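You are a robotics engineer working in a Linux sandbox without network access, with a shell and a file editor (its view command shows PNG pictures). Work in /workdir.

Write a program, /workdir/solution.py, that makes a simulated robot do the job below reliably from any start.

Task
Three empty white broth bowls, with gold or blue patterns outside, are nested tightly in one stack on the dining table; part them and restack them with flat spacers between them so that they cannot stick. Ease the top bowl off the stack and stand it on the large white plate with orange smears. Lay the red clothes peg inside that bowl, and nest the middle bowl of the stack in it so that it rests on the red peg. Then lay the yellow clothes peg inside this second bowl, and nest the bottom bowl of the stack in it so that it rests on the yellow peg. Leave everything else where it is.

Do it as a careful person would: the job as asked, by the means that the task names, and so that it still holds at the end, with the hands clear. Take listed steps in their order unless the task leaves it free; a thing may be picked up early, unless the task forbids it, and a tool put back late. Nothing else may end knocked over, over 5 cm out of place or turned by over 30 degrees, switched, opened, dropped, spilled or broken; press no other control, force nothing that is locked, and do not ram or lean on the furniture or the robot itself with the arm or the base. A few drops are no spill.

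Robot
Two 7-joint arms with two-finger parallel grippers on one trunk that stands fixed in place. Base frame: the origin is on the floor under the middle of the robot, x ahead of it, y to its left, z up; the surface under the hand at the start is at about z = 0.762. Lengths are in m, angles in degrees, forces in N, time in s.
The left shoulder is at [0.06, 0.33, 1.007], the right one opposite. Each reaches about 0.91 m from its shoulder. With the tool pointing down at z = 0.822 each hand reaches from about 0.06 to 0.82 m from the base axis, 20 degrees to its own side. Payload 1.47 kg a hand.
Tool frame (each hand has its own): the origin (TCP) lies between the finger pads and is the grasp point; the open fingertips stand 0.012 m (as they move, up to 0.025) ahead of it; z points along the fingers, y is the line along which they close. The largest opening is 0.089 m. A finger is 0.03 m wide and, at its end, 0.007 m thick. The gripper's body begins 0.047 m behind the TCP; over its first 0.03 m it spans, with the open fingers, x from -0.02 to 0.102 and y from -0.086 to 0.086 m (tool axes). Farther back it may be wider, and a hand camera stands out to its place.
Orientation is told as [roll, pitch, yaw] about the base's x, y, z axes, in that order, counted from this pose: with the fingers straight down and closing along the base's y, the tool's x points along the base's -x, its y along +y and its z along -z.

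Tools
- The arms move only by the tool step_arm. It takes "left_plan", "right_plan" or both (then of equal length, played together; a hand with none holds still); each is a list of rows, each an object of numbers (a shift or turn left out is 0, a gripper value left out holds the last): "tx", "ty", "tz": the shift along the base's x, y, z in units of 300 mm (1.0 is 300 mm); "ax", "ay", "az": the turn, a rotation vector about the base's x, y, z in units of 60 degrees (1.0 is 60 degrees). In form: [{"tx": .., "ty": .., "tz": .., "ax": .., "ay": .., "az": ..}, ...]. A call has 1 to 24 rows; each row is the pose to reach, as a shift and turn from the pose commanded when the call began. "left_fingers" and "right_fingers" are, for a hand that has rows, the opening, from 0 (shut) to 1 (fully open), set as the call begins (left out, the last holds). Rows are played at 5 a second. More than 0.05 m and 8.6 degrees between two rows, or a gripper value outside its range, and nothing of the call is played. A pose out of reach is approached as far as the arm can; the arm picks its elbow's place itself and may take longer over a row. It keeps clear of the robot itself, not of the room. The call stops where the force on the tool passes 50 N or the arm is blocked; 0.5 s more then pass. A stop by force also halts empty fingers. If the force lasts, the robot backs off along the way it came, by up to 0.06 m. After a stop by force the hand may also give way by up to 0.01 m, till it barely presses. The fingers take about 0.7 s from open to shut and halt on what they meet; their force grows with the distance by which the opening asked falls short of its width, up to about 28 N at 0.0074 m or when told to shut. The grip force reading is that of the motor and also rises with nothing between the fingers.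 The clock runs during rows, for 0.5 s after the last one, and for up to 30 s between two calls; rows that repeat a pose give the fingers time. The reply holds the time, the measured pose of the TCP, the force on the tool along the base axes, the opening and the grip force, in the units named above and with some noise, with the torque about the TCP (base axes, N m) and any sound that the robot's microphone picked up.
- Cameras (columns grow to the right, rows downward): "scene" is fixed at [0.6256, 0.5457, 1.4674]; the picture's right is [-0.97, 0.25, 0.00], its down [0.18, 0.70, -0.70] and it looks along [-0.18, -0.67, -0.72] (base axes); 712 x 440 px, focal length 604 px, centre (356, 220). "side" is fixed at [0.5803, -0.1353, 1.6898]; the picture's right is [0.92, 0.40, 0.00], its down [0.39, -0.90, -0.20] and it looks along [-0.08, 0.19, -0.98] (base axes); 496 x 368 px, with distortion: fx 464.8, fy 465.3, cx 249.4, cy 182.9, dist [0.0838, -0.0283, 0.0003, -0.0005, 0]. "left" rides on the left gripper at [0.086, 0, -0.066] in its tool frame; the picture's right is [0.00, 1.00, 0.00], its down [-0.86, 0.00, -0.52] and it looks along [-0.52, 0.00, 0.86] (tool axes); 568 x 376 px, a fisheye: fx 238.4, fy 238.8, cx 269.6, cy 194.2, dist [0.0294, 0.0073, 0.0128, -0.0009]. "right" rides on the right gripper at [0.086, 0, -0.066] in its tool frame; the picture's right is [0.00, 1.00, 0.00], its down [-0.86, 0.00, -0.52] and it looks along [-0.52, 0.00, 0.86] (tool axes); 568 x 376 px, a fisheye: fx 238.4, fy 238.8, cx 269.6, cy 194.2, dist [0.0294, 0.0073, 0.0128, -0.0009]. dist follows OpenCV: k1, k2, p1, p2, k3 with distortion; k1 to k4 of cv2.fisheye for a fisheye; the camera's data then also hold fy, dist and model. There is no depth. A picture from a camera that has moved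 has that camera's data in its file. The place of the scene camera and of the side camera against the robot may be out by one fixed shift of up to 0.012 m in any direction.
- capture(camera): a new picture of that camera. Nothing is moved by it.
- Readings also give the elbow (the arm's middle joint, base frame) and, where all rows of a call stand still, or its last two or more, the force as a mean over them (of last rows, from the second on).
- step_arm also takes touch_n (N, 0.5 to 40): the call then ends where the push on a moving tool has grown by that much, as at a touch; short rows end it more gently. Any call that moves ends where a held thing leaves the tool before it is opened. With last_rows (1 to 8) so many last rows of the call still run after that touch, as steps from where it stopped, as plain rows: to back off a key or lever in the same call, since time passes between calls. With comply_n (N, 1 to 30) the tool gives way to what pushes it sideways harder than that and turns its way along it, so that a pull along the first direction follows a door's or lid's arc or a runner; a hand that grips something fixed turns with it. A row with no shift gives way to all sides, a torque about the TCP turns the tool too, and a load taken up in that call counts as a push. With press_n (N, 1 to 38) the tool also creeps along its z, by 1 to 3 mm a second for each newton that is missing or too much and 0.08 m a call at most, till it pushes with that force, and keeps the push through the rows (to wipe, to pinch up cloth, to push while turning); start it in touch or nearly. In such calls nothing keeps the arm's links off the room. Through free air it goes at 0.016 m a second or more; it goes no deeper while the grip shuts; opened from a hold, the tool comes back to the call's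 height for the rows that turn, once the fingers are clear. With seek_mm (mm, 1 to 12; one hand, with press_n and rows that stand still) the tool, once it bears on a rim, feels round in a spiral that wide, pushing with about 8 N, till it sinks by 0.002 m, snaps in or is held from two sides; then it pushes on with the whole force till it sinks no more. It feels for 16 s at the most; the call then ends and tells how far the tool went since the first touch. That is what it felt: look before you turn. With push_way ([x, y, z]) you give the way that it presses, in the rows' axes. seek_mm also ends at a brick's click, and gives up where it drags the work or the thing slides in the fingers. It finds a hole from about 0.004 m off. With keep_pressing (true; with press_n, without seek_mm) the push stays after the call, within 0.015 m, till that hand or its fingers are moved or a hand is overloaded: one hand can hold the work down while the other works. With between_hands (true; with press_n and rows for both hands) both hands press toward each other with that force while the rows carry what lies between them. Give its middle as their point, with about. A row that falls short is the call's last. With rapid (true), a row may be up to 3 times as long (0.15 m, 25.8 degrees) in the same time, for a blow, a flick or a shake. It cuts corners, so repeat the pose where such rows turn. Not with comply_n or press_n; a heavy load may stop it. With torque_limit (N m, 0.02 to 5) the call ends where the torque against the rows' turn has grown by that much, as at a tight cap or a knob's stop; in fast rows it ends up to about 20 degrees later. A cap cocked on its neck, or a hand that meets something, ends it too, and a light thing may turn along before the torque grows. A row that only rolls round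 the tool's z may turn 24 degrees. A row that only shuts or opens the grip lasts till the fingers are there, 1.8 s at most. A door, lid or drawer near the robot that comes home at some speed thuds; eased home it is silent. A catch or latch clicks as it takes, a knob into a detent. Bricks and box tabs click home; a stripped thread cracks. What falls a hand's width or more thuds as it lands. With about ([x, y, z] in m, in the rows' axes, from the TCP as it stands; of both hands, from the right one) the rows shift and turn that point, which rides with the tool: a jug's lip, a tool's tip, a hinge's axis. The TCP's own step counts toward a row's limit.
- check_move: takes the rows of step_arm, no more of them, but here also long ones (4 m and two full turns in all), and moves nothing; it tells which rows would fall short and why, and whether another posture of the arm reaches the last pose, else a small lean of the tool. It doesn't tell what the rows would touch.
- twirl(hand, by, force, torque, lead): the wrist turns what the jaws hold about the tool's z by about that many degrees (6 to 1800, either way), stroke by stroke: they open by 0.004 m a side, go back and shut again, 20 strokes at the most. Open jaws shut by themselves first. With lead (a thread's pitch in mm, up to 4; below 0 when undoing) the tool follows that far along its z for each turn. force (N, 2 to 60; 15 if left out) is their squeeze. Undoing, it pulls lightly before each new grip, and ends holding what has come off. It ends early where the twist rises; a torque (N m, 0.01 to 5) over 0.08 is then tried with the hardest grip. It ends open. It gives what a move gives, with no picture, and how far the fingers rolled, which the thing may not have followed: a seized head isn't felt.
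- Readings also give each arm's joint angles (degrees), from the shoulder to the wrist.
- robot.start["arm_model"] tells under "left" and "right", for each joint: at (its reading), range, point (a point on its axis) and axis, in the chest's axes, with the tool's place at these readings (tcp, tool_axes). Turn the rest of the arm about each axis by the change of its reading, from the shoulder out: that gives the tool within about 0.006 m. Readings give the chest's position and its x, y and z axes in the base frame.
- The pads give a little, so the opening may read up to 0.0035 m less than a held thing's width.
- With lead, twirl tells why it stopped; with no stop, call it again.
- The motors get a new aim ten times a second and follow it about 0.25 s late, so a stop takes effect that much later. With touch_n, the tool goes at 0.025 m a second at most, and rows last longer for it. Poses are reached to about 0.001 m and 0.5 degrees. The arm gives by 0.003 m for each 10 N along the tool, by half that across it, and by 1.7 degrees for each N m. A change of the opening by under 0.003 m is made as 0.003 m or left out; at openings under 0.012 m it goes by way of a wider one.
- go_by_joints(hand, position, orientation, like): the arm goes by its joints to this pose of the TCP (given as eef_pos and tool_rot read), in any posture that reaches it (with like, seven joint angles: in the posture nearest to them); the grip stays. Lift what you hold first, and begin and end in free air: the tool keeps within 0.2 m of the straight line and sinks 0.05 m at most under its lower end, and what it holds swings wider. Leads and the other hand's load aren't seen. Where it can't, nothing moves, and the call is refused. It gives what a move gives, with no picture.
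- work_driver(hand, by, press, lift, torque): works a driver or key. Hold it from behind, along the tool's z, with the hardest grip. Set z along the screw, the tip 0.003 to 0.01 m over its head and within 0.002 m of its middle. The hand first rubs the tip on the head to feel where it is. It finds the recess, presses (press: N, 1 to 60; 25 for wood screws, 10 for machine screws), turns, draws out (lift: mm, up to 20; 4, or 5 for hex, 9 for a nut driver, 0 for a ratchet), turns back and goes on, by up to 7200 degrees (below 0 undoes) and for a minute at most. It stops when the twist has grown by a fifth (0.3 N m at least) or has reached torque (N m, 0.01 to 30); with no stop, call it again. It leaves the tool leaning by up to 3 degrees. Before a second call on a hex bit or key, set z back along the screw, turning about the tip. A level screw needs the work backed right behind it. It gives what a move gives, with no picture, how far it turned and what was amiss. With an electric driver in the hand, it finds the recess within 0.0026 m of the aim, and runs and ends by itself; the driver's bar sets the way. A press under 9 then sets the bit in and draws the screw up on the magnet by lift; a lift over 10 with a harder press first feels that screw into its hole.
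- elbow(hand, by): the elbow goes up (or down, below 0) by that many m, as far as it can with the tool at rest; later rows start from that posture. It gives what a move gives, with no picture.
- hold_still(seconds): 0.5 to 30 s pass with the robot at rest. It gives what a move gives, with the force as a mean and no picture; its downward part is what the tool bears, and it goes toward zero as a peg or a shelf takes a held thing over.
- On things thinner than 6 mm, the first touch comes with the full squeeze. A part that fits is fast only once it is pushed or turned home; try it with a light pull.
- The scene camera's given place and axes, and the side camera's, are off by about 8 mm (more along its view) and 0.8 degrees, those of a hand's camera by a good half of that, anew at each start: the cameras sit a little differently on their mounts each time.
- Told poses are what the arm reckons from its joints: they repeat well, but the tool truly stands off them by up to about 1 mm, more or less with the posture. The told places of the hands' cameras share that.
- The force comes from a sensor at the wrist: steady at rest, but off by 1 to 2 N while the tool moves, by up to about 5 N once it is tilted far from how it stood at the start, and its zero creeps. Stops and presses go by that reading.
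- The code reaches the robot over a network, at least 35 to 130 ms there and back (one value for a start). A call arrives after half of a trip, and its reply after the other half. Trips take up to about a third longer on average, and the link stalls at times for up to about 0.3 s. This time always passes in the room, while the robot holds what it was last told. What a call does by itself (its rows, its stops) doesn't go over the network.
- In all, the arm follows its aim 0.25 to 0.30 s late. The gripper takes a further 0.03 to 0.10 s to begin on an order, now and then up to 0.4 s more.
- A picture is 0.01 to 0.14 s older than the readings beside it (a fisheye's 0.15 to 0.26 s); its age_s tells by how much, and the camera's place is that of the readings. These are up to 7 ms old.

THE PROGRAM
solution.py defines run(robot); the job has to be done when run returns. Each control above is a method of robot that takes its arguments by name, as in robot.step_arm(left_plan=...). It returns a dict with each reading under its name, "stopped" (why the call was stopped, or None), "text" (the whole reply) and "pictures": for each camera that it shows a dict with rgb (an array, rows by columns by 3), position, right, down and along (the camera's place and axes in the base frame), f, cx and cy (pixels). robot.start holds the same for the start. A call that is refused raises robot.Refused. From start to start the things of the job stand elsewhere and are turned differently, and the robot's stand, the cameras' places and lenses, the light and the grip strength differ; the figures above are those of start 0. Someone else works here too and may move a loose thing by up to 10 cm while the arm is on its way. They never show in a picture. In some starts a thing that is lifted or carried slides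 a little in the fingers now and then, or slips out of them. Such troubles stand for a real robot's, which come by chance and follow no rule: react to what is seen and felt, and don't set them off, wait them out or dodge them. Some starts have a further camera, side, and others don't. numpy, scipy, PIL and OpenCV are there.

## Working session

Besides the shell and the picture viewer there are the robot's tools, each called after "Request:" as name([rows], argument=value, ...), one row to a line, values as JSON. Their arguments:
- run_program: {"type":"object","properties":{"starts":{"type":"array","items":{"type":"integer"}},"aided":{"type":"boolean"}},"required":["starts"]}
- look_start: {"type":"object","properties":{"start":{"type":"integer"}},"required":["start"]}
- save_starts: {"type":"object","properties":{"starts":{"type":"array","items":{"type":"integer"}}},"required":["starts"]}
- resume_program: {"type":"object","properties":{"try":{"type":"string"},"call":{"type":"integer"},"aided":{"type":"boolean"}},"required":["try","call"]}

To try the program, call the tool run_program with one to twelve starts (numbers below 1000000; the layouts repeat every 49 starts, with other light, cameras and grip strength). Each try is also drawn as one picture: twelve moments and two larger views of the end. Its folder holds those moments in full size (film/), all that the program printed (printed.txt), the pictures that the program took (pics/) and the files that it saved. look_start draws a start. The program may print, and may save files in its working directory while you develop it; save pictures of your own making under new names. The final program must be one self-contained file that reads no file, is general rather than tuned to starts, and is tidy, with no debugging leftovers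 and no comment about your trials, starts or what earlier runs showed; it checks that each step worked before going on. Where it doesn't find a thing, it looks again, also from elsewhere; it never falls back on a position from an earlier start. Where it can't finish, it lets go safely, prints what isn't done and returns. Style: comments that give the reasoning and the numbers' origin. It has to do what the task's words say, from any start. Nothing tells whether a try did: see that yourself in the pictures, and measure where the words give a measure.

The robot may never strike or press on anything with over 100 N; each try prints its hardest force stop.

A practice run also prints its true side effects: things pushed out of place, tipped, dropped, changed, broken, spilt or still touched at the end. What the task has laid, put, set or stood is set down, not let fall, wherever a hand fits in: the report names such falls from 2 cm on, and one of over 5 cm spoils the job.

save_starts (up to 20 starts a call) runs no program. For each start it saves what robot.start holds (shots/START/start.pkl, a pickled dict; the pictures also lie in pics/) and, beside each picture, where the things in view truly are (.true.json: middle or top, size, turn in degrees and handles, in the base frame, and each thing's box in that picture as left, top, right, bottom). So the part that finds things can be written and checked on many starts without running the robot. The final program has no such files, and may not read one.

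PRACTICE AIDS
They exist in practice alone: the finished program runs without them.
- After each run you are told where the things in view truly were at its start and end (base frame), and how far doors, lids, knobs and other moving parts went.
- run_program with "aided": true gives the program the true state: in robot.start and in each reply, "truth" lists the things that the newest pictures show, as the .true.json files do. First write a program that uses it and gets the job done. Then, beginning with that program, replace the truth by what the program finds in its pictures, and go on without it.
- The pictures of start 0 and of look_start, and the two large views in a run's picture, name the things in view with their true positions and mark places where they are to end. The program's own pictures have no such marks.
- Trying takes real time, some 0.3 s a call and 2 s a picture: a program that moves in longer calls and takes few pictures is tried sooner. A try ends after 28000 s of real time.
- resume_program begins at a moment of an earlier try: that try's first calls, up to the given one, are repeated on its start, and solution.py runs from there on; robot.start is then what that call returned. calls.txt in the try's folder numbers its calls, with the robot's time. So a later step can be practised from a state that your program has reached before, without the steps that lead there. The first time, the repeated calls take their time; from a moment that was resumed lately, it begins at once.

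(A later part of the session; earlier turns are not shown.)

```bash
cd /workdir && wc -l src/*.py dev/*.py && cat src/a_head.py src/b_geom.py
```

```text
   144 src/a_head.py
   222 src/b_geom.py
   417 src/c_vision.py
   340 src/d_plan.py
   147 src/e_drive.py
   347 src/f_job.py
    24 dev/aid.py
    21 dev/ba.py
    59 dev/base.py
     6 dev/build.py
    59 dev/cal1.py
    24 dev/cal2.py
    20 dev/cam.py
    66 dev/dbg.py
    19 dev/e1.py
    21 dev/e2.py
    19 dev/e3.py
    76 dev/e4.py
    29 dev/kin.py
     9 dev/lib_dev.py
     9 dev/mont.py
    53 dev/offl.py
    62 dev/reach.py
    18 dev/t1.py
    18 dev/v3.py
    28 dev/vis.py
    21 dev/x1.py
    39 dev/x2.py
    31 dev/x3.py
  2348 total
"""Part three nested bowls and restack them on the plate with a clothes peg between each pair.

Everything is found with the two hand cameras. Each grasp is picked from many
candidates by reach and by clearance from what stands round it, and each step
is checked by sight, grip width and wrist force before the next one begins.
Lengths are in m and forces in N; angles are in radians unless marked.
"""
import heapq
from collections import namedtuple
from dataclasses import dataclass, field, replace
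from functools import lru_cache

import cv2
import numpy as np
from scipy.ndimage import distance_transform_edt, gaussian_filter, map_coordinates
from scipy.optimize import least_squares
from scipy.spatial.transform import Rotation

HANDS = ("left", "right")
UP = np.array([0.0, 0.0, 1.0])
DOWNWARD = np.diag([-1.0, 1.0, -1.0])   # tool axes at roll = pitch = yaw = 0
TABLE = 0.762                           # height of the table top, as given

# Sizes of the things.
BOWL_R, BOWL_H = 0.080, 0.073
BOWL_FLOOR = 0.008                      # inner floor above the foot
BOWL_WALL = ((0.0, 0.004), (0.031, 0.004), (0.042, 0.011), (0.051, 0.020), (0.062, 0.034),
             (0.071, 0.051), (0.0765, 0.069))   # (radius, height) of the wall's middle
BOWL_THICK = 0.008
BOWL_WEIGHT = 2.75
NESTED = 0.011                          # rim to rim, bowl in bowl
SPACED = 0.022                          # rim to rim with a peg between
PLATE_R, PLATE_H, PLATE_FLOOR = 0.100, 0.019, 0.004
MUG_R, MUG_FOOT, MUG_H = 0.043, 0.036, 0.105
MUG_HANDLE = 0.080                      # the handle's reach from the mug's axis
PEG_L, PEG_W, PEG_H = 0.072, 0.014, 0.009
LOW_H = 0.022                           # saucer, platter rim, spoon and remote control

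# The gripper.
JAW_MAX = 0.089
FINGER_HALF, FINGER_THICK = 0.015, 0.0075

# The part of the base frame that is searched and mapped, in square cells.
AREA_X, AREA_Y, CELL = (0.20, 1.04), (-0.50, 0.56), 0.002


FAR = 0.07                              # more than the largest sphere of the arm plus an ample clearance


class Trouble(Exception):
    """A step can't be done, or didn't work."""


def unit(v):
    v = np.asarray(v, float)
    return v / np.maximum(np.linalg.norm(v, axis=-1, keepdims=True), 1e-12)


def level(angle):
    """The horizontal unit vector with that heading."""
    angle = np.asarray(angle, float)
    return np.stack([np.cos(angle), np.sin(angle), np.zeros_like(angle)], -1)


def turn(vector):
    return Rotation.from_rotvec(vector).as_matrix()


def turn_between(start, end):
    """The rotation vector, in base axes, that takes the axes `start` to the axes `end`."""
    return Rotation.from_matrix(end @ np.swapaxes(start, -1, -2)).as_rotvec()


def swing(a, b):
    """The smallest rotation that takes the unit vector a to the unit vector b."""
    axis = np.cross(a, b)
    return turn(unit(axis) * np.arctan2(np.linalg.norm(axis), a @ b))


def tool_axes(heading, lean=0.0, roll=0.0):
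    """Tool axes with the camera on the `heading` side, the fingers leaning toward that side
    by `lean`, and rolled about the tool's x by `roll`."""
    angles = np.stack(np.broadcast_arrays(np.asarray(heading) + np.pi, lean, roll), -1)
    return Rotation.from_euler("ZYX", angles).as_matrix() @ DOWNWARD


def combinations(*values):
    return [g.ravel() for g in np.meshgrid(*values, indexing="ij")]


def gap(a, b):
    """Horizontal distance."""
    return np.linalg.norm(np.asarray(a)[..., :2] - np.asarray(b)[..., :2], axis=-1)


def line_gap(points, origin, heading, begin, end):
    """Horizontal distance from a stretch of the line through `origin` with that heading."""
    along = np.clip((points - origin) @ level(heading), begin, end)
    return gap(points, origin + along[..., None] * level(heading))


def area_points(z, step=CELL, margin=0.0):
    x, y = np.meshgrid(*(np.arange(low - margin, high + margin, step) for low, high in (AREA_X, AREA_Y)), indexing="ij")
    return np.stack([x, y, np.full_like(x, z)], -1)


def area_value(grid, points):
    i = np.rint((points[..., 0] - AREA_X[0]) / CELL).astype(int)
    j = np.rint((points[..., 1] - AREA_Y[0]) / CELL).astype(int)
    return grid[np.clip(i, 0, grid.shape[0] - 1), np.clip(j, 0, grid.shape[1] - 1)]


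@dataclass(eq=False)
class Ring:
    """The rim of a bowl, of the plate or of the mug."""
    centre: np.ndarray
    axis: np.ndarray = field(default_factory=UP.copy)

    @property
    def tilt(self):
        return np.arccos(np.clip(self.axis[2], -1, 1))

    def outward(self, angle):
        return level(angle) @ swing(UP, self.axis).T

    def raised(self, height):
        return Ring(self.centre + height * self.axis, self.axis)

    def carried(self, start, end):
        """The rim after it has ridden with the tool from one pose to another."""
        rotation = end.axes @ start.axes.T
        return Ring(end.at + rotation @ (self.centre - start.at), rotation @ self.axis)


Peg = namedtuple("Peg", "centre heading")
Pose = namedtuple("Pose", "at axes")


def between(start, end, step):
    """Evenly spaced poses after `start` up to `end`; a row may turn by 8.6 degrees at most."""
    rotation = turn_between(start.axes, end.axes)
    count = max(np.linalg.norm(end.at - start.at) / step, np.linalg.norm(rotation) / np.radians(7), 1)
    return [Pose(start.at + share * (end.at - start.at), turn(share * rotation) @ start.axes)
            for share in np.linspace(0, 1, int(np.ceil(count)) + 1)[1:]]


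# ---------------------------------------------------------------- the arms and what they may hit

class Arm:
    """Kinematics of one arm from the robot's own model, for many postures at once."""

    def __init__(self, start, hand):
        model = start["arm_model"][hand]
        chest = np.array(start["chest axes"], float).T
        origin = np.array(start["chest position"], float)
        self.zero = np.radians(model["at"])
        self.low, self.high = np.radians(model["range"]).T
        self.points = np.array(model["point"]) @ chest.T + origin
        self.axes = unit(np.array(model["axis"]) @ chest.T)
        self.tcp = chest @ np.array(model["tcp"]) + origin
        self.tool = Rotation.from_matrix(chest @ np.array(model["tool_axes"]).T).as_matrix()
        self.shoulder = self.points[1]

    def forward(self, joints):
        """The TCP, the tool axes, and a point on each joint's axis with its direction."""
        rotation, shift = np.eye(3)[None], np.zeros((len(joints), 3))
        points, axes = [], []
        for j in range(7):
            points.append(rotation @ self.points[j] + shift)
            axes.append(np.broadcast_to(rotation @ self.axes[j], shift.shape))
            rotation = rotation @ turn(np.outer(joints[:, j] - self.zero[j], self.axes[j]))
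            shift = points[-1] - rotation @ self.points[j]
        return rotation @ self.tcp + shift, rotation @ self.tool, np.stack(points, 1), np.stack(axes, 1)

    def follow(self, joints, at, axes, rounds=40):
        """Damped least squares from `joints` toward the poses; gives the joints and whether they arrive."""
        margin = np.radians(6)          # the robot picks the elbow itself, so leave it room
        for _ in range(rounds):
            tcp, tool, points, directions = self.forward(joints)
            error = np.hstack([at - tcp, 0.3 * turn_between(tool, axes)])
            size = np.linalg.norm(error, axis=1)
            if size.max() < 3e-4:
                break
            error *= np.minimum(1, 0.1 / np.maximum(size, 1e-9))[:, None]
            moves = np.concatenate([np.cross(directions, tcp[:, None] - points), 0.3 * directions], 2)
            damping = (1e-4 + 0.05 * np.minimum(size, 0.1))[:, None, None] * np.eye(6)
            step = moves @ np.linalg.solve(moves.transpose(0, 2, 1) @ moves + damping, error[..., None])
            joints = np.clip(joints + step[..., 0], self.low + margin, self.high - margin)
        return joints, size < 1e-3

    def solve(self, at, axes):
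        """Postures with the elbow up: point the arm at the wrist, then roll the hand into place."""
        wrist = at - 0.25 * axes[:, :, 2] - self.shoulder
        joints = np.tile(np.radians([0.0, 30, 0, 90, 0, 60, 0]), (len(at), 1))
        joints[:, 0] = np.arctan2(wrist[:, 1], wrist[:, 0]) * self.axes[0, 2]
        tool = self.forward(joints)[1]
        tilted = turn(np.cross(tool[:, :, 2], axes[:, :, 2])) @ tool
        _, _, _, directions = self.forward(joints)
        joints[:, 6] = np.sum(turn_between(tilted, axes) * directions[:, 6], 1)
        return self.follow(joints, at, axes, 60)

    def spare_reach(self, at, axes):
        """How much farther the wrist could go. It lies 0.247 behind the TCP and 0.076 off the
        tool's axis, and at most 0.649 from the shoulder."""
        offset = at - 0.247 * axes[..., 2] - self.shoulder
        along = np.sum(offset * axes[..., 2], -1)
        across = np.sqrt(np.maximum(np.sum(offset ** 2, -1) - along ** 2, 0))
        return 0.649 - np.hypot(along, across - 0.076)

    def spheres(self, joints):
        """Spheres that cover the forearm and the wrist."""
        _, tool, points, axes = self.forward(joints)
        wrist, housing = points[:, 4], points[:, 6] - 0.097 * tool[:, :, 2]
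        fore = axes[:, 4] * np.sign(np.sum(axes[:, 4] * (points[:, 3] - wrist), 1))[:, None]
        centres = [wrist + d * fore for d in np.arange(0, 0.35, 0.04)]
        centres += [wrist + d * fore + side * axes[:, 5] for d in (0, 0.04, 0.08) for side in (-0.035, 0.035)]
        centres += [(wrist + housing) / 2, (wrist + housing) / 2 + 0.025 * tool[:, :, 2], housing, points[:, 3]]
        return np.stack(centres, 1), np.full(len(centres), 0.046)


def fingertip(width):
    """How far the fingertips stand ahead of the TCP: the linkage pushes them out as they shut."""
    return np.interp(width, JAW_MAX * np.array([0, 0.15, 0.3, 0.5, 0.75, 1]),
                     [0.0241, 0.025, 0.0246, 0.0235, 0.0192, 0.012])


@lru_cache(maxsize=None)
def hand_spheres(width):
    """Spheres that cover the hand at that opening, in tool axes: centres, radii, is part of a finger."""
    def block(x, y, z, radius, finger=False):
        lines = [np.linspace(a + radius, b - radius, int(np.ceil((b - a - 2 * radius) / (1.3 * radius))) + 1)
                 if b - a > 2 * radius else np.array([(a + b) / 2]) for a, b in (x, y, z)]
        return [(*c, 1.15 * radius, finger) for c in zip(*combinations(*lines))]

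    inner, tip, knuckle = width / 2, fingertip(width), 0.055 + 0.35 * width
    side = block((-FINGER_HALF, FINGER_HALF), (inner, inner + FINGER_THICK), (tip - 0.024, tip), 0.00375, True)
    side += block((-FINGER_HALF, FINGER_HALF), (inner, inner + 0.015), (tip - 0.060, tip - 0.020), 0.0075, True)
    for share in np.linspace(0, 1, 6):  # the link from the finger's root out to the knuckle
        side.append((0, (1 - share) * (inner + 0.018) + share * (knuckle - 0.010),
                     (1 - share) * (tip - 0.047) - share * 0.052, 0.011, False))
    side += block((-0.009, 0.009), (knuckle - 0.018, knuckle), (-0.087, -0.045), 0.009)
    parts = side + [(x, -y, *rest) for x, y, *rest in side]
    for back in np.arange(0.061, 0.145, 0.013):     # the body widens toward the flange
        half = np.interp(back, [0.047, 0.15], [0.023, 0.0375])
        parts += block((-half, half), (-0.05, 0.05), (-back, -back), 0.0135)
    parts += block((-0.056, -0.030), (-0.018, 0.018), (-0.123, -0.085), 0.012)  # box opposite the camera
    parts += block((0.070, 0.110), (-0.016, 0.016), (-0.105, -0.050), 0.016)    # camera
    parts += block((0.030, 0.080), (0, 0), (-0.135, -0.090), 0.012)             # its bracket
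    parts += [(0, 0, -back, 0.040, False) for back in np.arange(0.165, 0.24, 0.018)]
    parts.append((0, 0.042, -0.17, 0.014, False))                               # cable plug
    parts = np.array(parts, float)
    return parts[:, :3], parts[:, 3], parts[:, 4] > 0


@lru_cache(maxsize=None)
def bowl_distances():
    """Distance from a bowl's wall by radius and by height above its foot less 0.05, in 1 mm cells."""
    wall = np.ones((200, 200), np.uint8)
    line = np.rint((np.array(BOWL_WALL)[:, ::-1] + [0.05, 0]) * 1000).astype(np.int32)
    cv2.polylines(wall, [line], False, 0)
    return distance_transform_edt(wall) / 1000 - BOWL_THICK / 2


def bowl_floor(radius):
    """Height of a bowl's inner face above its foot."""
    r, h = np.array(BOWL_WALL).T
    return np.interp(radius + 0.003, r, h) + BOWL_THICK / 2


def plate_floor(radius):
    """Height of the plate's face above the table: flat in the middle, rising from 0.065 out."""
    return np.interp(radius, [0.065, PLATE_R], [PLATE_FLOOR, PLATE_H])


def bowl_spheres(rim):
    """Spheres along the underside of a bowl."""
    out = rim.outward(np.linspace(0, 2 * np.pi, 30, endpoint=False))
    centres = np.vstack([rim.centre + r * out + (h - BOWL_H) * rim.axis for r, h in BOWL_WALL[1:]])
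    return centres, np.full(len(centres), BOWL_THICK / 2)


@dataclass
class Scene:
    """What stands on the table."""
    plate: Ring = None
    mug: Ring = None
    handle: float = 0.0                 # heading of the mug's handle
    low: np.ndarray = None              # map of the horizontal distance from the other, low things
    bare: np.ndarray = None             # map of how far the bare table top goes on to all sides
    bowls: tuple = ()

    def without(self, *rims):
        return replace(self, bowls=tuple(bowl for bowl in self.bowls if all(bowl is not rim for rim in rims)))

    def with_peg(self, peg):
        distance = line_gap(area_points(TABLE), peg.centre, peg.heading, -PEG_L / 2, PEG_L / 2) - PEG_W / 2
        return replace(self, low=np.minimum(self.low, distance))

    def distance(self, points):
        """Distance of the points from all but the table top; beyond FAR it is not worked out."""
        shape, points = points.shape[:-1], points.reshape(-1, 3)
        least = np.full(len(points), FAR)
        x, y, z = np.ascontiguousarray(points.T)

        def near(ring, radius):
            i = np.flatnonzero(z < ring.centre[2] + radius * np.sin(ring.tilt) + FAR)
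            i = i[(x[i] - ring.centre[0]) ** 2 + (y[i] - ring.centre[1]) ** 2 < (radius + FAR) ** 2]
            return i, x[i] - ring.centre[0], y[i] - ring.centre[1]

        def solid(i, across, top):
            above = z[i] - top
            inside = np.minimum(np.maximum(across, above), 0)
            least[i] = np.minimum(least[i], np.hypot(np.maximum(across, 0), np.maximum(above, 0)) + inside)

        if self.low is not None:
            i = np.flatnonzero(z < TABLE + LOW_H + FAR)
            solid(i, area_value(self.low, points[i]), TABLE + LOW_H)
        if self.plate is not None:
            i, dx, dy = near(self.plate, PLATE_R)
            solid(i, np.hypot(dx, dy) - PLATE_R, TABLE + plate_floor(np.hypot(dx, dy)))
        if self.mug is not None:        # its handle is 0.012 thick and ends 0.008 under the rim
            i, dx, dy = near(self.mug, MUG_HANDLE)
            solid(i, np.hypot(dx, dy) - np.interp(z[i], [TABLE, TABLE + MUG_H], [MUG_FOOT, MUG_R]), TABLE + MUG_H)
            cos, sin, _ = level(self.handle)
            along = np.clip(dx * cos + dy * sin, 0, MUG_HANDLE - 0.006)
            solid(i, np.hypot(dx - along * cos, dy - along * sin) - 0.006, TABLE + MUG_H - 0.008)
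        for rim in self.bowls:
            i, dx, dy = near(rim, BOWL_R + BOWL_H * np.sin(rim.tilt))
            dz = z[i] - rim.centre[2]
            height = dx * rim.axis[0] + dy * rim.axis[1] + dz * rim.axis[2]
            radius = np.sqrt(np.maximum(dx ** 2 + dy ** 2 + dz ** 2 - height ** 2, 0))
            cells = np.rint(1000 * np.array([radius, height + BOWL_H + 0.05])).astype(int)
            least[i] = np.minimum(least[i], bowl_distances()[tuple(np.clip(cells, 0, 199))])
        return least.reshape(shape)

    def clearance(self, centres, radii):
        """Least distance of a set of spheres from everything, the table top included."""
        return (np.minimum(self.distance(centres), centres[..., 2] - TABLE) - radii).min(-1)

    def hand_clearance(self, at, axes, width, floor=TABLE, every=1):
        """Clearance of the hand at each pose. The fingertips may touch the floor that they work on.
        Taking only every so many spheres gives a quick upper bound."""
        centres, radii, finger = (part[::every] for part in hand_spheres(round(float(width), 3)))
        points = at[:, None] + centres @ axes.transpose(0, 2, 1)
        if floor > TABLE + 0.002:
            points[:, finger, 2] = np.maximum(points[:, finger, 2], floor + 0.025)
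        over_table = np.where(finger, np.inf, points[..., 2] - TABLE)
        return (np.minimum(self.distance(points), over_table) - radii).min(1)

    def bowl_at(self, points):
        """n + 1 for the points over the lower half of the inside of bowl number n, else 0."""
        labels = np.zeros(np.shape(points)[:-1], int)
        for n, rim in enumerate(self.bowls):
            labels[gap(points, rim.raised(-BOWL_H).centre) < BOWL_R - 0.018] = n + 1
        return labels

    def support(self, points):
        """Height of the surface on which something lying at each place would rest."""
        heights, labels = np.full(np.shape(points)[:-1], TABLE), self.bowl_at(points)
        if self.plate is not None:
            radius = gap(points, self.plate.centre)
            heights = np.where(radius < PLATE_R, TABLE + plate_floor(radius), heights)
        for n, rim in enumerate(self.bowls):
            foot = rim.raised(-BOWL_H).centre
            heights = np.where(labels == n + 1, foot[2] + bowl_floor(np.maximum(gap(points, foot), PEG_L / 2)), heights)
        return heights
```

```bash
cd /workdir && cat src/c_vision.py
```

```text
# ---------------------------------------------------------------- pictures

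FIELD = np.radians(64)                  # the fisheye's image circle ends a little beyond this
COVERED = 255

# Colour measures are ratios, so that shadows and the exposure drop out; the offsets tame the grain.
COLOURS = {
    "white": lambda r, g, b: np.log((g + b) / 2 + 20),
    "red": lambda r, g, b: np.log((r + 15) / (g + 15)),
    "yellow": lambda r, g, b: np.log((np.minimum(r, g) + 15) / (b + 15)),
}


def sample(image, pixels, order=1):
    return map_coordinates(image, [pixels[..., 1], pixels[..., 0]], order=order, mode="nearest")


@dataclass
class Camera:
    """A lens at a place; the columns of `axes` are the picture's right, down and viewing direction."""
    lens: dict
    at: np.ndarray
    axes: np.ndarray

    def corrected(self, error):
        """The camera shifted and turned in its own axes."""
        return Camera(self.lens, self.at + self.axes @ error[:3], self.axes @ turn(error[3:]))

    def project(self, points):
        """Pixels of the points, by OpenCV's lens models; far outside the picture if out of view."""
        x, y, z = np.moveaxis((points - self.at) @ self.axes, -1, 0)
        lens, radius = self.lens, np.maximum(np.hypot(x, y), 1e-9)
        angle, k = np.arctan2(radius, z), lens.get("dist", np.zeros(5))
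        if lens.get("model") == "fisheye":
            spread = angle * np.polyval([k[3], k[2], k[1], k[0], 1], angle ** 2)
        else:
            spread = np.tan(np.minimum(angle, FIELD))
            spread = spread * np.polyval([k[4], k[1], k[0], 1], np.minimum(spread ** 2, 1))
        scale = np.where(angle < np.radians(88), spread, 5) / radius
        return np.stack([lens["cx"] + lens["f"] * x * scale, lens["cy"] + lens.get("fy", lens["f"]) * y * scale], -1)

    def normals(self, points, along, outward):
        """Pixels of points on an edge that runs `along`, and the edge's outward normals in the picture."""
        pixels = self.project(points)
        normal = unit((self.project(points + 1e-4 * unit(along)) - pixels)[:, ::-1] * [1, -1])
        return pixels, normal * np.sign(np.sum((self.project(points + 1e-4 * outward) - pixels) * normal, 1))[:, None]


def find_edges(image, pixels, normals, reach):
    """The sharpest fall of the image within `reach` pixels along each normal: its place and its size."""
    offsets = np.arange(-reach - 1, reach + 1.01, 0.25)
    profile = sample(image, pixels[:, None] + offsets[:, None] * normals[:, None])
    falls, offsets = profile[:, :-8] - profile[:, 8:], offsets[4:-4]
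    best = np.argmax(falls * (1 - 0.3 * (offsets / reach) ** 2), 1)
    rows = np.arange(len(best))
    inner = np.clip(best, 2, len(offsets) - 3)
    before, middle, after = falls[rows, inner - 2], falls[rows, inner], falls[rows, inner + 2]
    shift = 0.25 * (after - before) / np.maximum(2 * middle - before - after, 1e-9)
    return pixels + (offsets[inner] + np.clip(shift, -0.5, 0.5))[:, None] * normals, np.where(best == inner, middle, 0)


def mount_error(camera, pictures, width):
    """How a hand camera truly sits, from the outline of the open fingers, which are black and at a known
    place. The camera is in tool axes. Averaging pictures from several poses evens out the background."""
    half, thick, tip, inner = 0.0147, 0.0076, fingertip(width) - 0.0013, width / 2
    edges = (((half, inner + 0.002, tip), (half, inner + thick - 0.002, tip), 3, (0, 0, 1)),
             ((half - 0.004, inner, tip), (0.004 - half, inner, tip), 9, (0, -1, 0.5)),
             ((-half, inner, tip - 0.005), (-half, inner, tip - 0.034), 12, (0, -1, 0)),
             ((half, inner + thick, tip - 0.003), (half, inner + thick, tip - 0.014), 6, (0, 1, 0)))
    outline = np.array([(point, np.subtract(end, begin), outward) for begin, end, count, outward in edges
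                        for point in np.linspace(begin, end, count)])
    points, along, outward = np.concatenate([outline, outline * [1, -1, 1]]).transpose(1, 0, 2)
    dark = -np.mean(pictures, (0, 3))

    # A search over shifts, most of which lie along the view, then a fit of all six errors.
    across = np.arange(-0.014, 0.0141, 0.001)
    shifts = np.stack(combinations(across, across, np.arange(-0.024, 0.0241, 0.0015)), 1)
    pixels = camera.project(points - (shifts @ camera.axes.T)[:, None])
    normals, blurred = camera.normals(points, along, outward)[1], gaussian_filter(np.log(20 - dark), 1.2)
    steps = sample(blurred, pixels + 2 * normals) - sample(blurred, pixels - 2 * normals)
    error = np.r_[shifts[np.clip(steps, -1, 0.6).mean(1).argmax()], 0, 0, 0]
    for reach in (4, 2.5):
        pixels, normals = camera.corrected(error).normals(points, along, outward)
        found, size = find_edges(gaussian_filter(dark, 0.6), pixels, normals, reach)

        def misfit(trial):
            off = np.sum((camera.corrected(trial).project(points) - found) * normals, 1)
            return np.r_[off[size > 8] / 0.4, trial[:3] / 0.006, trial[3:] / 0.006]

        error = least_squares(misfit, error, loss="soft_l1", x_scale=0.005).x
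    return error


class View:
    """A picture with its camera, and a map of its parts that the robot or tall things cover."""

    def __init__(self, rgb, camera, spheres):
        self.camera = camera
        self.rgb = cv2.GaussianBlur(rgb.astype(np.float32), (0, 0), 0.7)
        self.colours = {name: measure(*np.moveaxis(self.rgb, -1, 0)) for name, measure in COLOURS.items()}
        around = level(np.linspace(0, 2 * np.pi, 48, endpoint=False))
        self.robot = np.full(rgb.shape[:2], COVERED, np.uint8)
        self.paint(self.robot, camera.at + (np.sin(FIELD) * around + np.cos(FIELD) * UP) @ camera.axes.T, 0)
        self.robot[:2] = self.robot[-2:] = self.robot[:, :2] = self.robot[:, -2:] = COVERED
        for centre, radius in zip(*spheres):
            ray = centre - camera.at
            if ray @ camera.axes[:, 2] > radius + 0.004:
                self.paint(self.robot, centre + 1.1 * radius * around[::4] @ swing(UP, unit(ray)).T, COVERED)
        self.labels = self.robot

    def paint(self, image, points, label, margin=0):
        outline = cv2.convexHull(np.rint(self.camera.project(points)).astype(np.int32))
        cv2.fillConvexPoly(image, outline, label)
        if margin:
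            cv2.polylines(image, [outline], True, label, 2 * margin)

    def cover(self, mug, handle, bowls):
        """Mark what the mug and the bowls hide. The opening of bowl number n is labelled n + 1."""
        labels, angles = np.zeros_like(self.robot), np.linspace(0, 2 * np.pi, 36, endpoint=False)
        for rim in sorted([*bowls, *[mug] * bool(mug)], key=lambda ring: -np.linalg.norm(ring.centre - self.camera.at)):
            out = rim.outward(angles)
            if rim is mug:
                self.paint(labels, np.vstack([rim.centre + MUG_R * out, rim.centre + MUG_FOOT * out - MUG_H * UP]),
                           COVERED, 2)
                self.paint(labels, np.vstack([rim.centre + reach * level(handle) - depth * UP + 0.008 * out
                                              for reach, depth in ((MUG_R, 0.008), (MUG_HANDLE - 0.008, 0.012),
                                                                   (MUG_HANDLE - 0.008, 0.06), (MUG_R, 0.085))]),
                           COVERED, 2)
            else:
                self.paint(labels, np.vstack([rim.centre + (r + BOWL_THICK / 2) * out + (h - BOWL_H) * rim.axis
                                              for r, h in BOWL_WALL]), COVERED, 2)
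                self.paint(labels, rim.centre + (BOWL_R - BOWL_THICK) * out,
                           1 + [rim is other for other in bowls].index(True))
        self.labels = np.maximum(labels, self.robot)

    def look(self, image, points, label=0):
        """The image's values at the points, and whether each of them is in sight."""
        pixels = self.camera.project(points)
        return sample(image, pixels), sample(self.labels, pixels, 0) == label

    def detail(self, points):
        """A weight for how near and how squarely the points of a level surface are seen."""
        ray = self.camera.at - points
        return (0.3 * ray[..., 2] / np.sum(ray ** 2, -1)) ** 4


# ---------------------------------------------------------------- finding rims

# The edge that shows: its radius and depth under the top, its colour measure, the fall across it that counts in full.
Kind = namedtuple("Kind", "radius depth colour fall")
BOWL = Kind(0.0805, 0.0012, "white", 0.10)
PLATE = Kind(0.1002, 0.0036, "white", 0.10)
SAUCER = Kind(0.0752, 0.0030, "white", 0.10)
MUG = Kind(0.0422, 0.0013, "red", 0.5)
STANDING = dict(rise=0.001, tilt=0.003)     # how free the fit is for a thing that stands on the table
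SURE = 0.6
PEG_CONTRAST = 0.25


def ring_candidates(views, kind, heights, count):
    """The places where most of a level circle of that size lies on an edge in all views."""
    step, angles = 2 * CELL, np.linspace(0, 2 * np.pi, 40, endpoint=False)
    margin = int(kind.radius / step) + 3
    scores = []
    for height in heights:
        points = area_points(height - kind.depth, step, margin * step)
        rows, columns = np.subtract(points.shape[:2], 2 * margin)
        support, seen = np.zeros((2, rows, columns))
        for view in views:
            values, visible = view.look(view.colours[kind.colour], points)
            slope = np.gradient(values)
            weight = visible * view.detail(points) ** 0.25
            for cos, sin, _ in level(angles):
                i, j = margin + np.rint(kind.radius / step * np.array([cos, sin])).astype(int)
                part = np.s_[i:i + rows, j:j + columns]
                fall = -(slope[0][part] * cos + slope[1][part] * sin)
                aslant = np.abs(slope[1][part] * cos - slope[0][part] * sin)
                support += weight[part] * np.clip((fall - aslant) / kind.fall * 2, 0, 1)
                seen += weight[part]
        scores.append(support / (seen + 0.5 * len(angles)))
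    scores, found = np.array(scores), []
    for _ in range(count):
        k, i, j = np.unravel_index(scores.argmax(), scores.shape)
        found.append(Ring(np.array([AREA_X[0] + i * step, AREA_Y[0] + j * step, heights[k]])))
        scores[:, max(i - 6, 0):i + 7, max(j - 6, 0):j + 7] = 0
    return found


def fit_ring(views, kind, guess, reaches=(5, 3, 2), rise=0.02, tilt=0.2):
    """Fit a rim to the edges near a guess; `rise` and `tilt` say how free it is in those ways.
    Gives the rim, the share of its visible part that lies on an edge, and how many whole rims that part amounts to."""
    angles = np.linspace(0, 2 * np.pi, 90, endpoint=False)

    # The unknowns are the rim's shift and tilt, and a shift of each picture: the arm's own errors
    # move a whole picture by a few tenths of a pixel, which must not count against the fit.
    shifts = np.full(2 * len(views), 0.3)
    spread, change = np.r_[0.05, 0.05, rise, tilt, tilt, shifts], np.zeros(5 + len(shifts))

    def ring_at(trial):
        return Ring(guess.centre + trial[:3], turn([*trial[3:5], 0]) @ guess.axis)

    def circle(ring):
        return ring.centre - kind.depth * ring.axis + kind.radius * ring.outward(angles)

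    for reach in (*reaches, 1.5):
        ring = ring_at(change)
        out, points = ring.outward(angles), circle(ring)
        nudged = np.array([circle(ring_at(change[:5] + 1e-4 * step)) for step in np.eye(5)])
        slopes = np.zeros((len(views), len(angles), len(change)))
        offsets, weights, visible = np.zeros((3, len(views), len(angles)))
        for n, view in enumerate(views):
            pixels, normals = view.camera.normals(points, np.cross(ring.axis, out), out)
            slopes[n, :, :5] = np.sum((view.camera.project(nudged) - pixels) * normals, -1).T / 1e-4
            slopes[n, :, 5 + 2 * n:7 + 2 * n] = normals
            pixels += change[5 + 2 * n:7 + 2 * n]
            found, size = find_edges(view.colours[kind.colour], pixels, normals, reach)
            offsets[n], visible[n] = np.sum((pixels - found) * normals, 1), sample(view.labels, pixels, 0) == 0
            weights[n] = visible[n] * np.clip(size / kind.fall, 0, 1)
        step, flat = np.zeros_like(change), slopes.reshape(-1, len(change))
        for scale in np.geomspace(reach / 2, 0.5, 5):       # reweighted least squares, ever less tolerant
            trust = (weights ** 2 / (1 + ((offsets + slopes @ step) / scale) ** 2)).ravel() / 0.5 ** 2
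            step = -np.linalg.solve(flat.T * trust @ flat + np.diag(spread ** -2.0),
                                    flat.T @ (trust * offsets.ravel()) + change / spread ** 2)
        change += step
    detail = np.array([view.detail(ring.centre) for view in views]) ** 0.25
    on_edge = np.minimum(2 * weights, 1) * (np.abs(offsets + slopes @ step) < 1)
    return ring_at(change), detail @ on_edge.sum(1) / max(detail @ visible.sum(1), 1e-9), visible.mean(1).sum()


def rough_ring(views, guess, pivot, shift, tilt):
    """Search a bowl's rim farther from a guess than a fit can reach: try many shifts, and
    tilts about the pivot, then ever smaller ones round the best."""
    random, best = np.random.default_rng(0), guess
    for share in (1, 0.5, 0.25, 0.12):
        trials = random.normal(size=(1500, 6)) * share * np.repeat([shift, tilt], 3)
        trials[0] = 0
        rotations = turn(trials[:, 3:])
        centres = pivot + rotations @ (best.centre - pivot) + trials[:, :3]
        out = best.outward(np.linspace(0, 2 * np.pi, 36, endpoint=False)) @ rotations.transpose(0, 2, 1)
        score = 0
        for view in views:
            inner, outer = (view.look(view.colours["white"], centres[:, None] + (BOWL.radius + side) * out)
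                            for side in np.array([-1, 1]) * (0.0015 + 0.003 * share))
            falls = np.clip((inner[0] - outer[0]) / BOWL.fall, -0.5, 1)
            score = score + view.detail(guess.centre) ** 0.25 * np.sum(falls * inner[1] * outer[1], 1)
        best = Ring(centres[score.argmax()], rotations[score.argmax()] @ best.axis)
    return best


def find_standing(views, kind, height):
    """The clearest rim of that kind and height on the table, or None."""
    fits = [fit_ring(views, kind, guess, **STANDING) for guess in ring_candidates(views, kind, [TABLE + height], 3)]
    ring, support, sight = max(fits, key=lambda fit: fit[1] * min(fit[2], 1.2))
    return Ring(np.r_[ring.centre[:2], TABLE + height]) if support > SURE and sight > 0.8 else None


def find_bowls(views, mug, handle):
    """The top rims of all bowls, also of one that has slipped and leans on something. Each rim
    that is found is marked in the views, so that one partly behind it is judged by the rest."""
    guesses = ring_candidates(views, BOWL, np.arange(BOWL_H, BOWL_H + 0.065, NESTED / 2) + TABLE, 5)
    found = []
    while guesses:
        fits = [fit_ring(views, BOWL, guess) for guess in guesses]
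        if max(fit[1] for fit in fits) < SURE:
            fits = [fit_ring(views, BOWL, rough_ring(views, guess, guess.centre, 0.008, 0.2)) for guess in guesses[:2]]
        fits = [(support, ring) for ring, support, sight in fits
                if support > SURE and support * sight > 1.1 and ring.centre[2] > TABLE + BOWL_H - 0.012]
        if not fits:
            break
        found.append(max(fits, key=lambda fit: fit[0])[1])
        guesses = [guess for guess in guesses if gap(guess.centre, found[-1].centre) > 0.04]
        for view in views:
            view.cover(mug, handle, found)
    return tuple(found)


def mosaic(views, colour, points, labels=0, reference=None):
    """A colour measure at the points, as a mean over the views that see them; NaN where none does.
    With a reference, each view's values are counted from its median over that part of the points."""
    total = weight = 0
    for view in views:
        values, visible = view.look(view.colours[colour], points, labels)
        if reference is not None and np.any(visible & reference):
            values -= np.median(values[visible & reference])
        share = visible * view.detail(points)
        total, weight = total + share * values, weight + share
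    return np.where(weight > 0, total / np.maximum(weight, 1e-12), np.nan)


def is_smeared(views, plate):
    """Whether there is orange on the plate. The saucer's purple smears aren't yellow at all."""
    radius, angle = combinations(np.arange(0.01, 0.085, 0.004), np.linspace(0, 2 * np.pi, 90))
    yellow = mosaic(views, "yellow", plate.centre + radius[:, None] * level(angle) - (PLATE_H - PLATE_FLOOR) * UP)
    return np.mean(yellow > np.median(yellow[np.isfinite(yellow)]) + 0.1) > 0.01 if np.isfinite(yellow).any() else False


def find_handle(views, mug):
    """The heading in which the mug's colour shows beside it, at the handle's top, in every view."""
    angles = np.radians(np.arange(0, 360, 1.5))
    points = mug.centre - 0.014 * UP + np.arange(0.055, 0.074, 0.003)[:, None, None] * level(angles)
    values, visible = np.transpose([view.look(view.colours["red"], points) for view in views], (1, 0, 2, 3))
    least = np.where(visible > 0, values, np.inf).min(0)
    return angles[gaussian_filter(np.where(np.isfinite(least), least, 0).mean(0), 3, mode="wrap").argmax()]


def find_scene(views):
    """The mug, the bowls and the plate; tall things first, since they hide parts of the lower ones."""
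    for view in views:
        view.cover(None, 0, ())
    mug = find_standing(views, MUG, MUG_H)
    handle = find_handle(views, mug) if mug else 0.0
    for view in views:
        view.cover(mug, handle, ())
    bowls = find_bowls(views, mug, handle)
    return Scene(find_standing(views, PLATE, PLATE_H), mug, handle, bowls=bowls)


# ---------------------------------------------------------------- finding pegs and the other things

def disc(radius):
    size = 2 * int(round(radius / CELL)) + 1
    return cv2.getStructuringElement(cv2.MORPH_ELLIPSE, (size, size))


def peg_shows(view, scene, colour, peg):
    """How much more of the colour a view shows on the peg than beside it; None if it is out of sight."""
    along, across = combinations(np.linspace(-0.42, 0.42, 15) * PEG_L, (-0.017, -0.004, 0.004, 0.017))
    points = peg.centre + along[:, None] * level(peg.heading) + across[:, None] * level(peg.heading + np.pi / 2)
    values, visible = view.look(view.colours[colour], points, scene.bowl_at(peg.centre))
    on, beside = visible & (np.abs(across) < 0.01), visible & (np.abs(across) > 0.01)
    return np.mean(values[on]) - np.median(values[beside]) if on.sum() > 9 and beside.sum() > 3 else None


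def find_peg(views, scene, colour, near=None):
    """The clearest streak of that colour that has a peg's size, in the whole area or near a point; or None."""
    points = area_points(0)
    if near is not None:
        rows, columns = np.nonzero(gap(points, near) < 0.09)
        points = points[rows.min():rows.max() + 1, columns.min():columns.max() + 1]
    points[..., 2] = scene.support(points) + PEG_H / 2
    values = mosaic(views, colour, points, scene.bowl_at(points))
    seen = np.isfinite(values)

    # The top-hat filter keeps what is narrower than 0.03. Where nothing is seen, the nearest
    # value stands in, so that no narrow leftovers of wide things arise there.
    nearest = distance_transform_edt(~seen, return_distances=False, return_indices=True)
    contrast = cv2.morphologyEx(np.float32(np.nan_to_num(values[tuple(nearest)])), cv2.MORPH_TOPHAT, disc(0.016)) * seen
    best, most = None, PEG_CONTRAST
    for threshold in (0.2, 0.3, 0.45, 0.6):
        # The closing bridges the steel spring in the peg's middle.
        blobs = cv2.connectedComponents(cv2.morphologyEx(np.uint8(contrast > threshold), cv2.MORPH_CLOSE, disc(0.004)))[1]
        for index in np.flatnonzero(np.bincount(blobs.ravel())[1:] > 0.3 * PEG_L * PEG_W / CELL ** 2) + 1:
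            part = blobs == index
            part &= contrast > 0.25 * np.percentile(contrast[part], 90)
            places = points[part][:, :2]
            axes = np.linalg.eigh(np.cov(places.T, aweights=contrast[part]))[1][:, ::-1]
            low, high = np.percentile(places @ axes, [0.5, 99.5], 0)
            length, width = high - low
            if abs(length - PEG_L) > 0.015 or width > 0.028:
                continue
            centre = np.r_[axes @ [(low[0] + high[0]) / 2, np.average(places @ axes[:, 1], weights=contrast[part])], 0]
            peg = Peg(centre + (scene.support(centre) + PEG_H / 2) * UP, np.arctan2(axes[1, 0], axes[0, 0]))

            # Something on the floor lines up with a place on the table from one viewpoint only.
            shows = sorted(filter(None, (peg_shows(view, scene, colour, peg) for view in views)), reverse=True)
            agreed = shows[min(len(views), 2) - 1:]
            if agreed and agreed[0] > most + 0.05 * (best is not None):
                best, most = peg, agreed[0]
                find_peg.dbg = (most, length, width)
    return best


def convex(mask):
    return cv2.fillConvexPoly(np.zeros(mask.shape, np.uint8), cv2.convexHull(cv2.findNonZero(np.uint8(mask))), 1)


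def map_table(views, scene, pegs):
    """Maps of the distance from the low things, and of how far the table top surely goes on."""
    points = area_points(TABLE)
    known = gap(points, scene.plate.centre) < PLATE_R + 0.006
    for rim in scene.bowls:
        known |= gap(points, rim.centre) < BOWL_R
    if scene.mug:
        known |= line_gap(points, scene.mug.centre, scene.handle, 0, MUG_HANDLE) < 0.015
        known |= gap(points, scene.mug.centre) < MUG_R + 0.006
    for peg in pegs:
        known |= line_gap(points, peg.centre, peg.heading, -PEG_L / 2, PEG_L / 2) < 0.016
    between_things = (convex(known) > 0) & ~known

    # The cloth is a pale blue-grey. A place is taken if it is far darker or redder than that in all
    # views; the white saucer can't be told from glare like this, so it is found by its rim.
    taken = np.zeros_like(known)
    for height in (0.004, LOW_H - 0.005):
        seen, free = np.zeros(known.shape, int), np.zeros_like(known)
        for view in views:
            pixels = view.camera.project(points + height * UP)
            visible = sample(view.labels, pixels, 0) == 0
            if np.sum(visible & between_things) > 300:
                white, red = (sample(view.colours[name], pixels) for name in ("white", "red"))
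                seen += visible
                free |= (visible & (white > np.median(white[visible & between_things]) - 0.8)
                         & (red < np.percentile(red[visible & between_things], 30) + 0.2))
        taken |= (seen > 1) & ~free
    taken = cv2.morphologyEx(np.uint8(taken & ~known), cv2.MORPH_OPEN, disc(0.004))
    saucer = find_standing(views, SAUCER, PLATE_H)
    if saucer:
        taken[gap(points, saucer.centre) < SAUCER.radius] = 1

    # The table is convex, so it goes on between the things that stand on it, and a little beyond
    # them where it is still bright; the floor and the hanging cloth are darker.
    bright = np.uint8(mosaic(views, "white", points, reference=between_things) > -0.2)
    bright = cv2.morphologyEx(bright, cv2.MORPH_OPEN, disc(0.012))
    top = convex((bright > 0) & (distance_transform_edt(1 - convex(known)) * CELL < 0.07))
    map_table.dbg = taken, top
    return distance_transform_edt(1 - taken) * CELL, distance_transform_edt(top) * CELL
```

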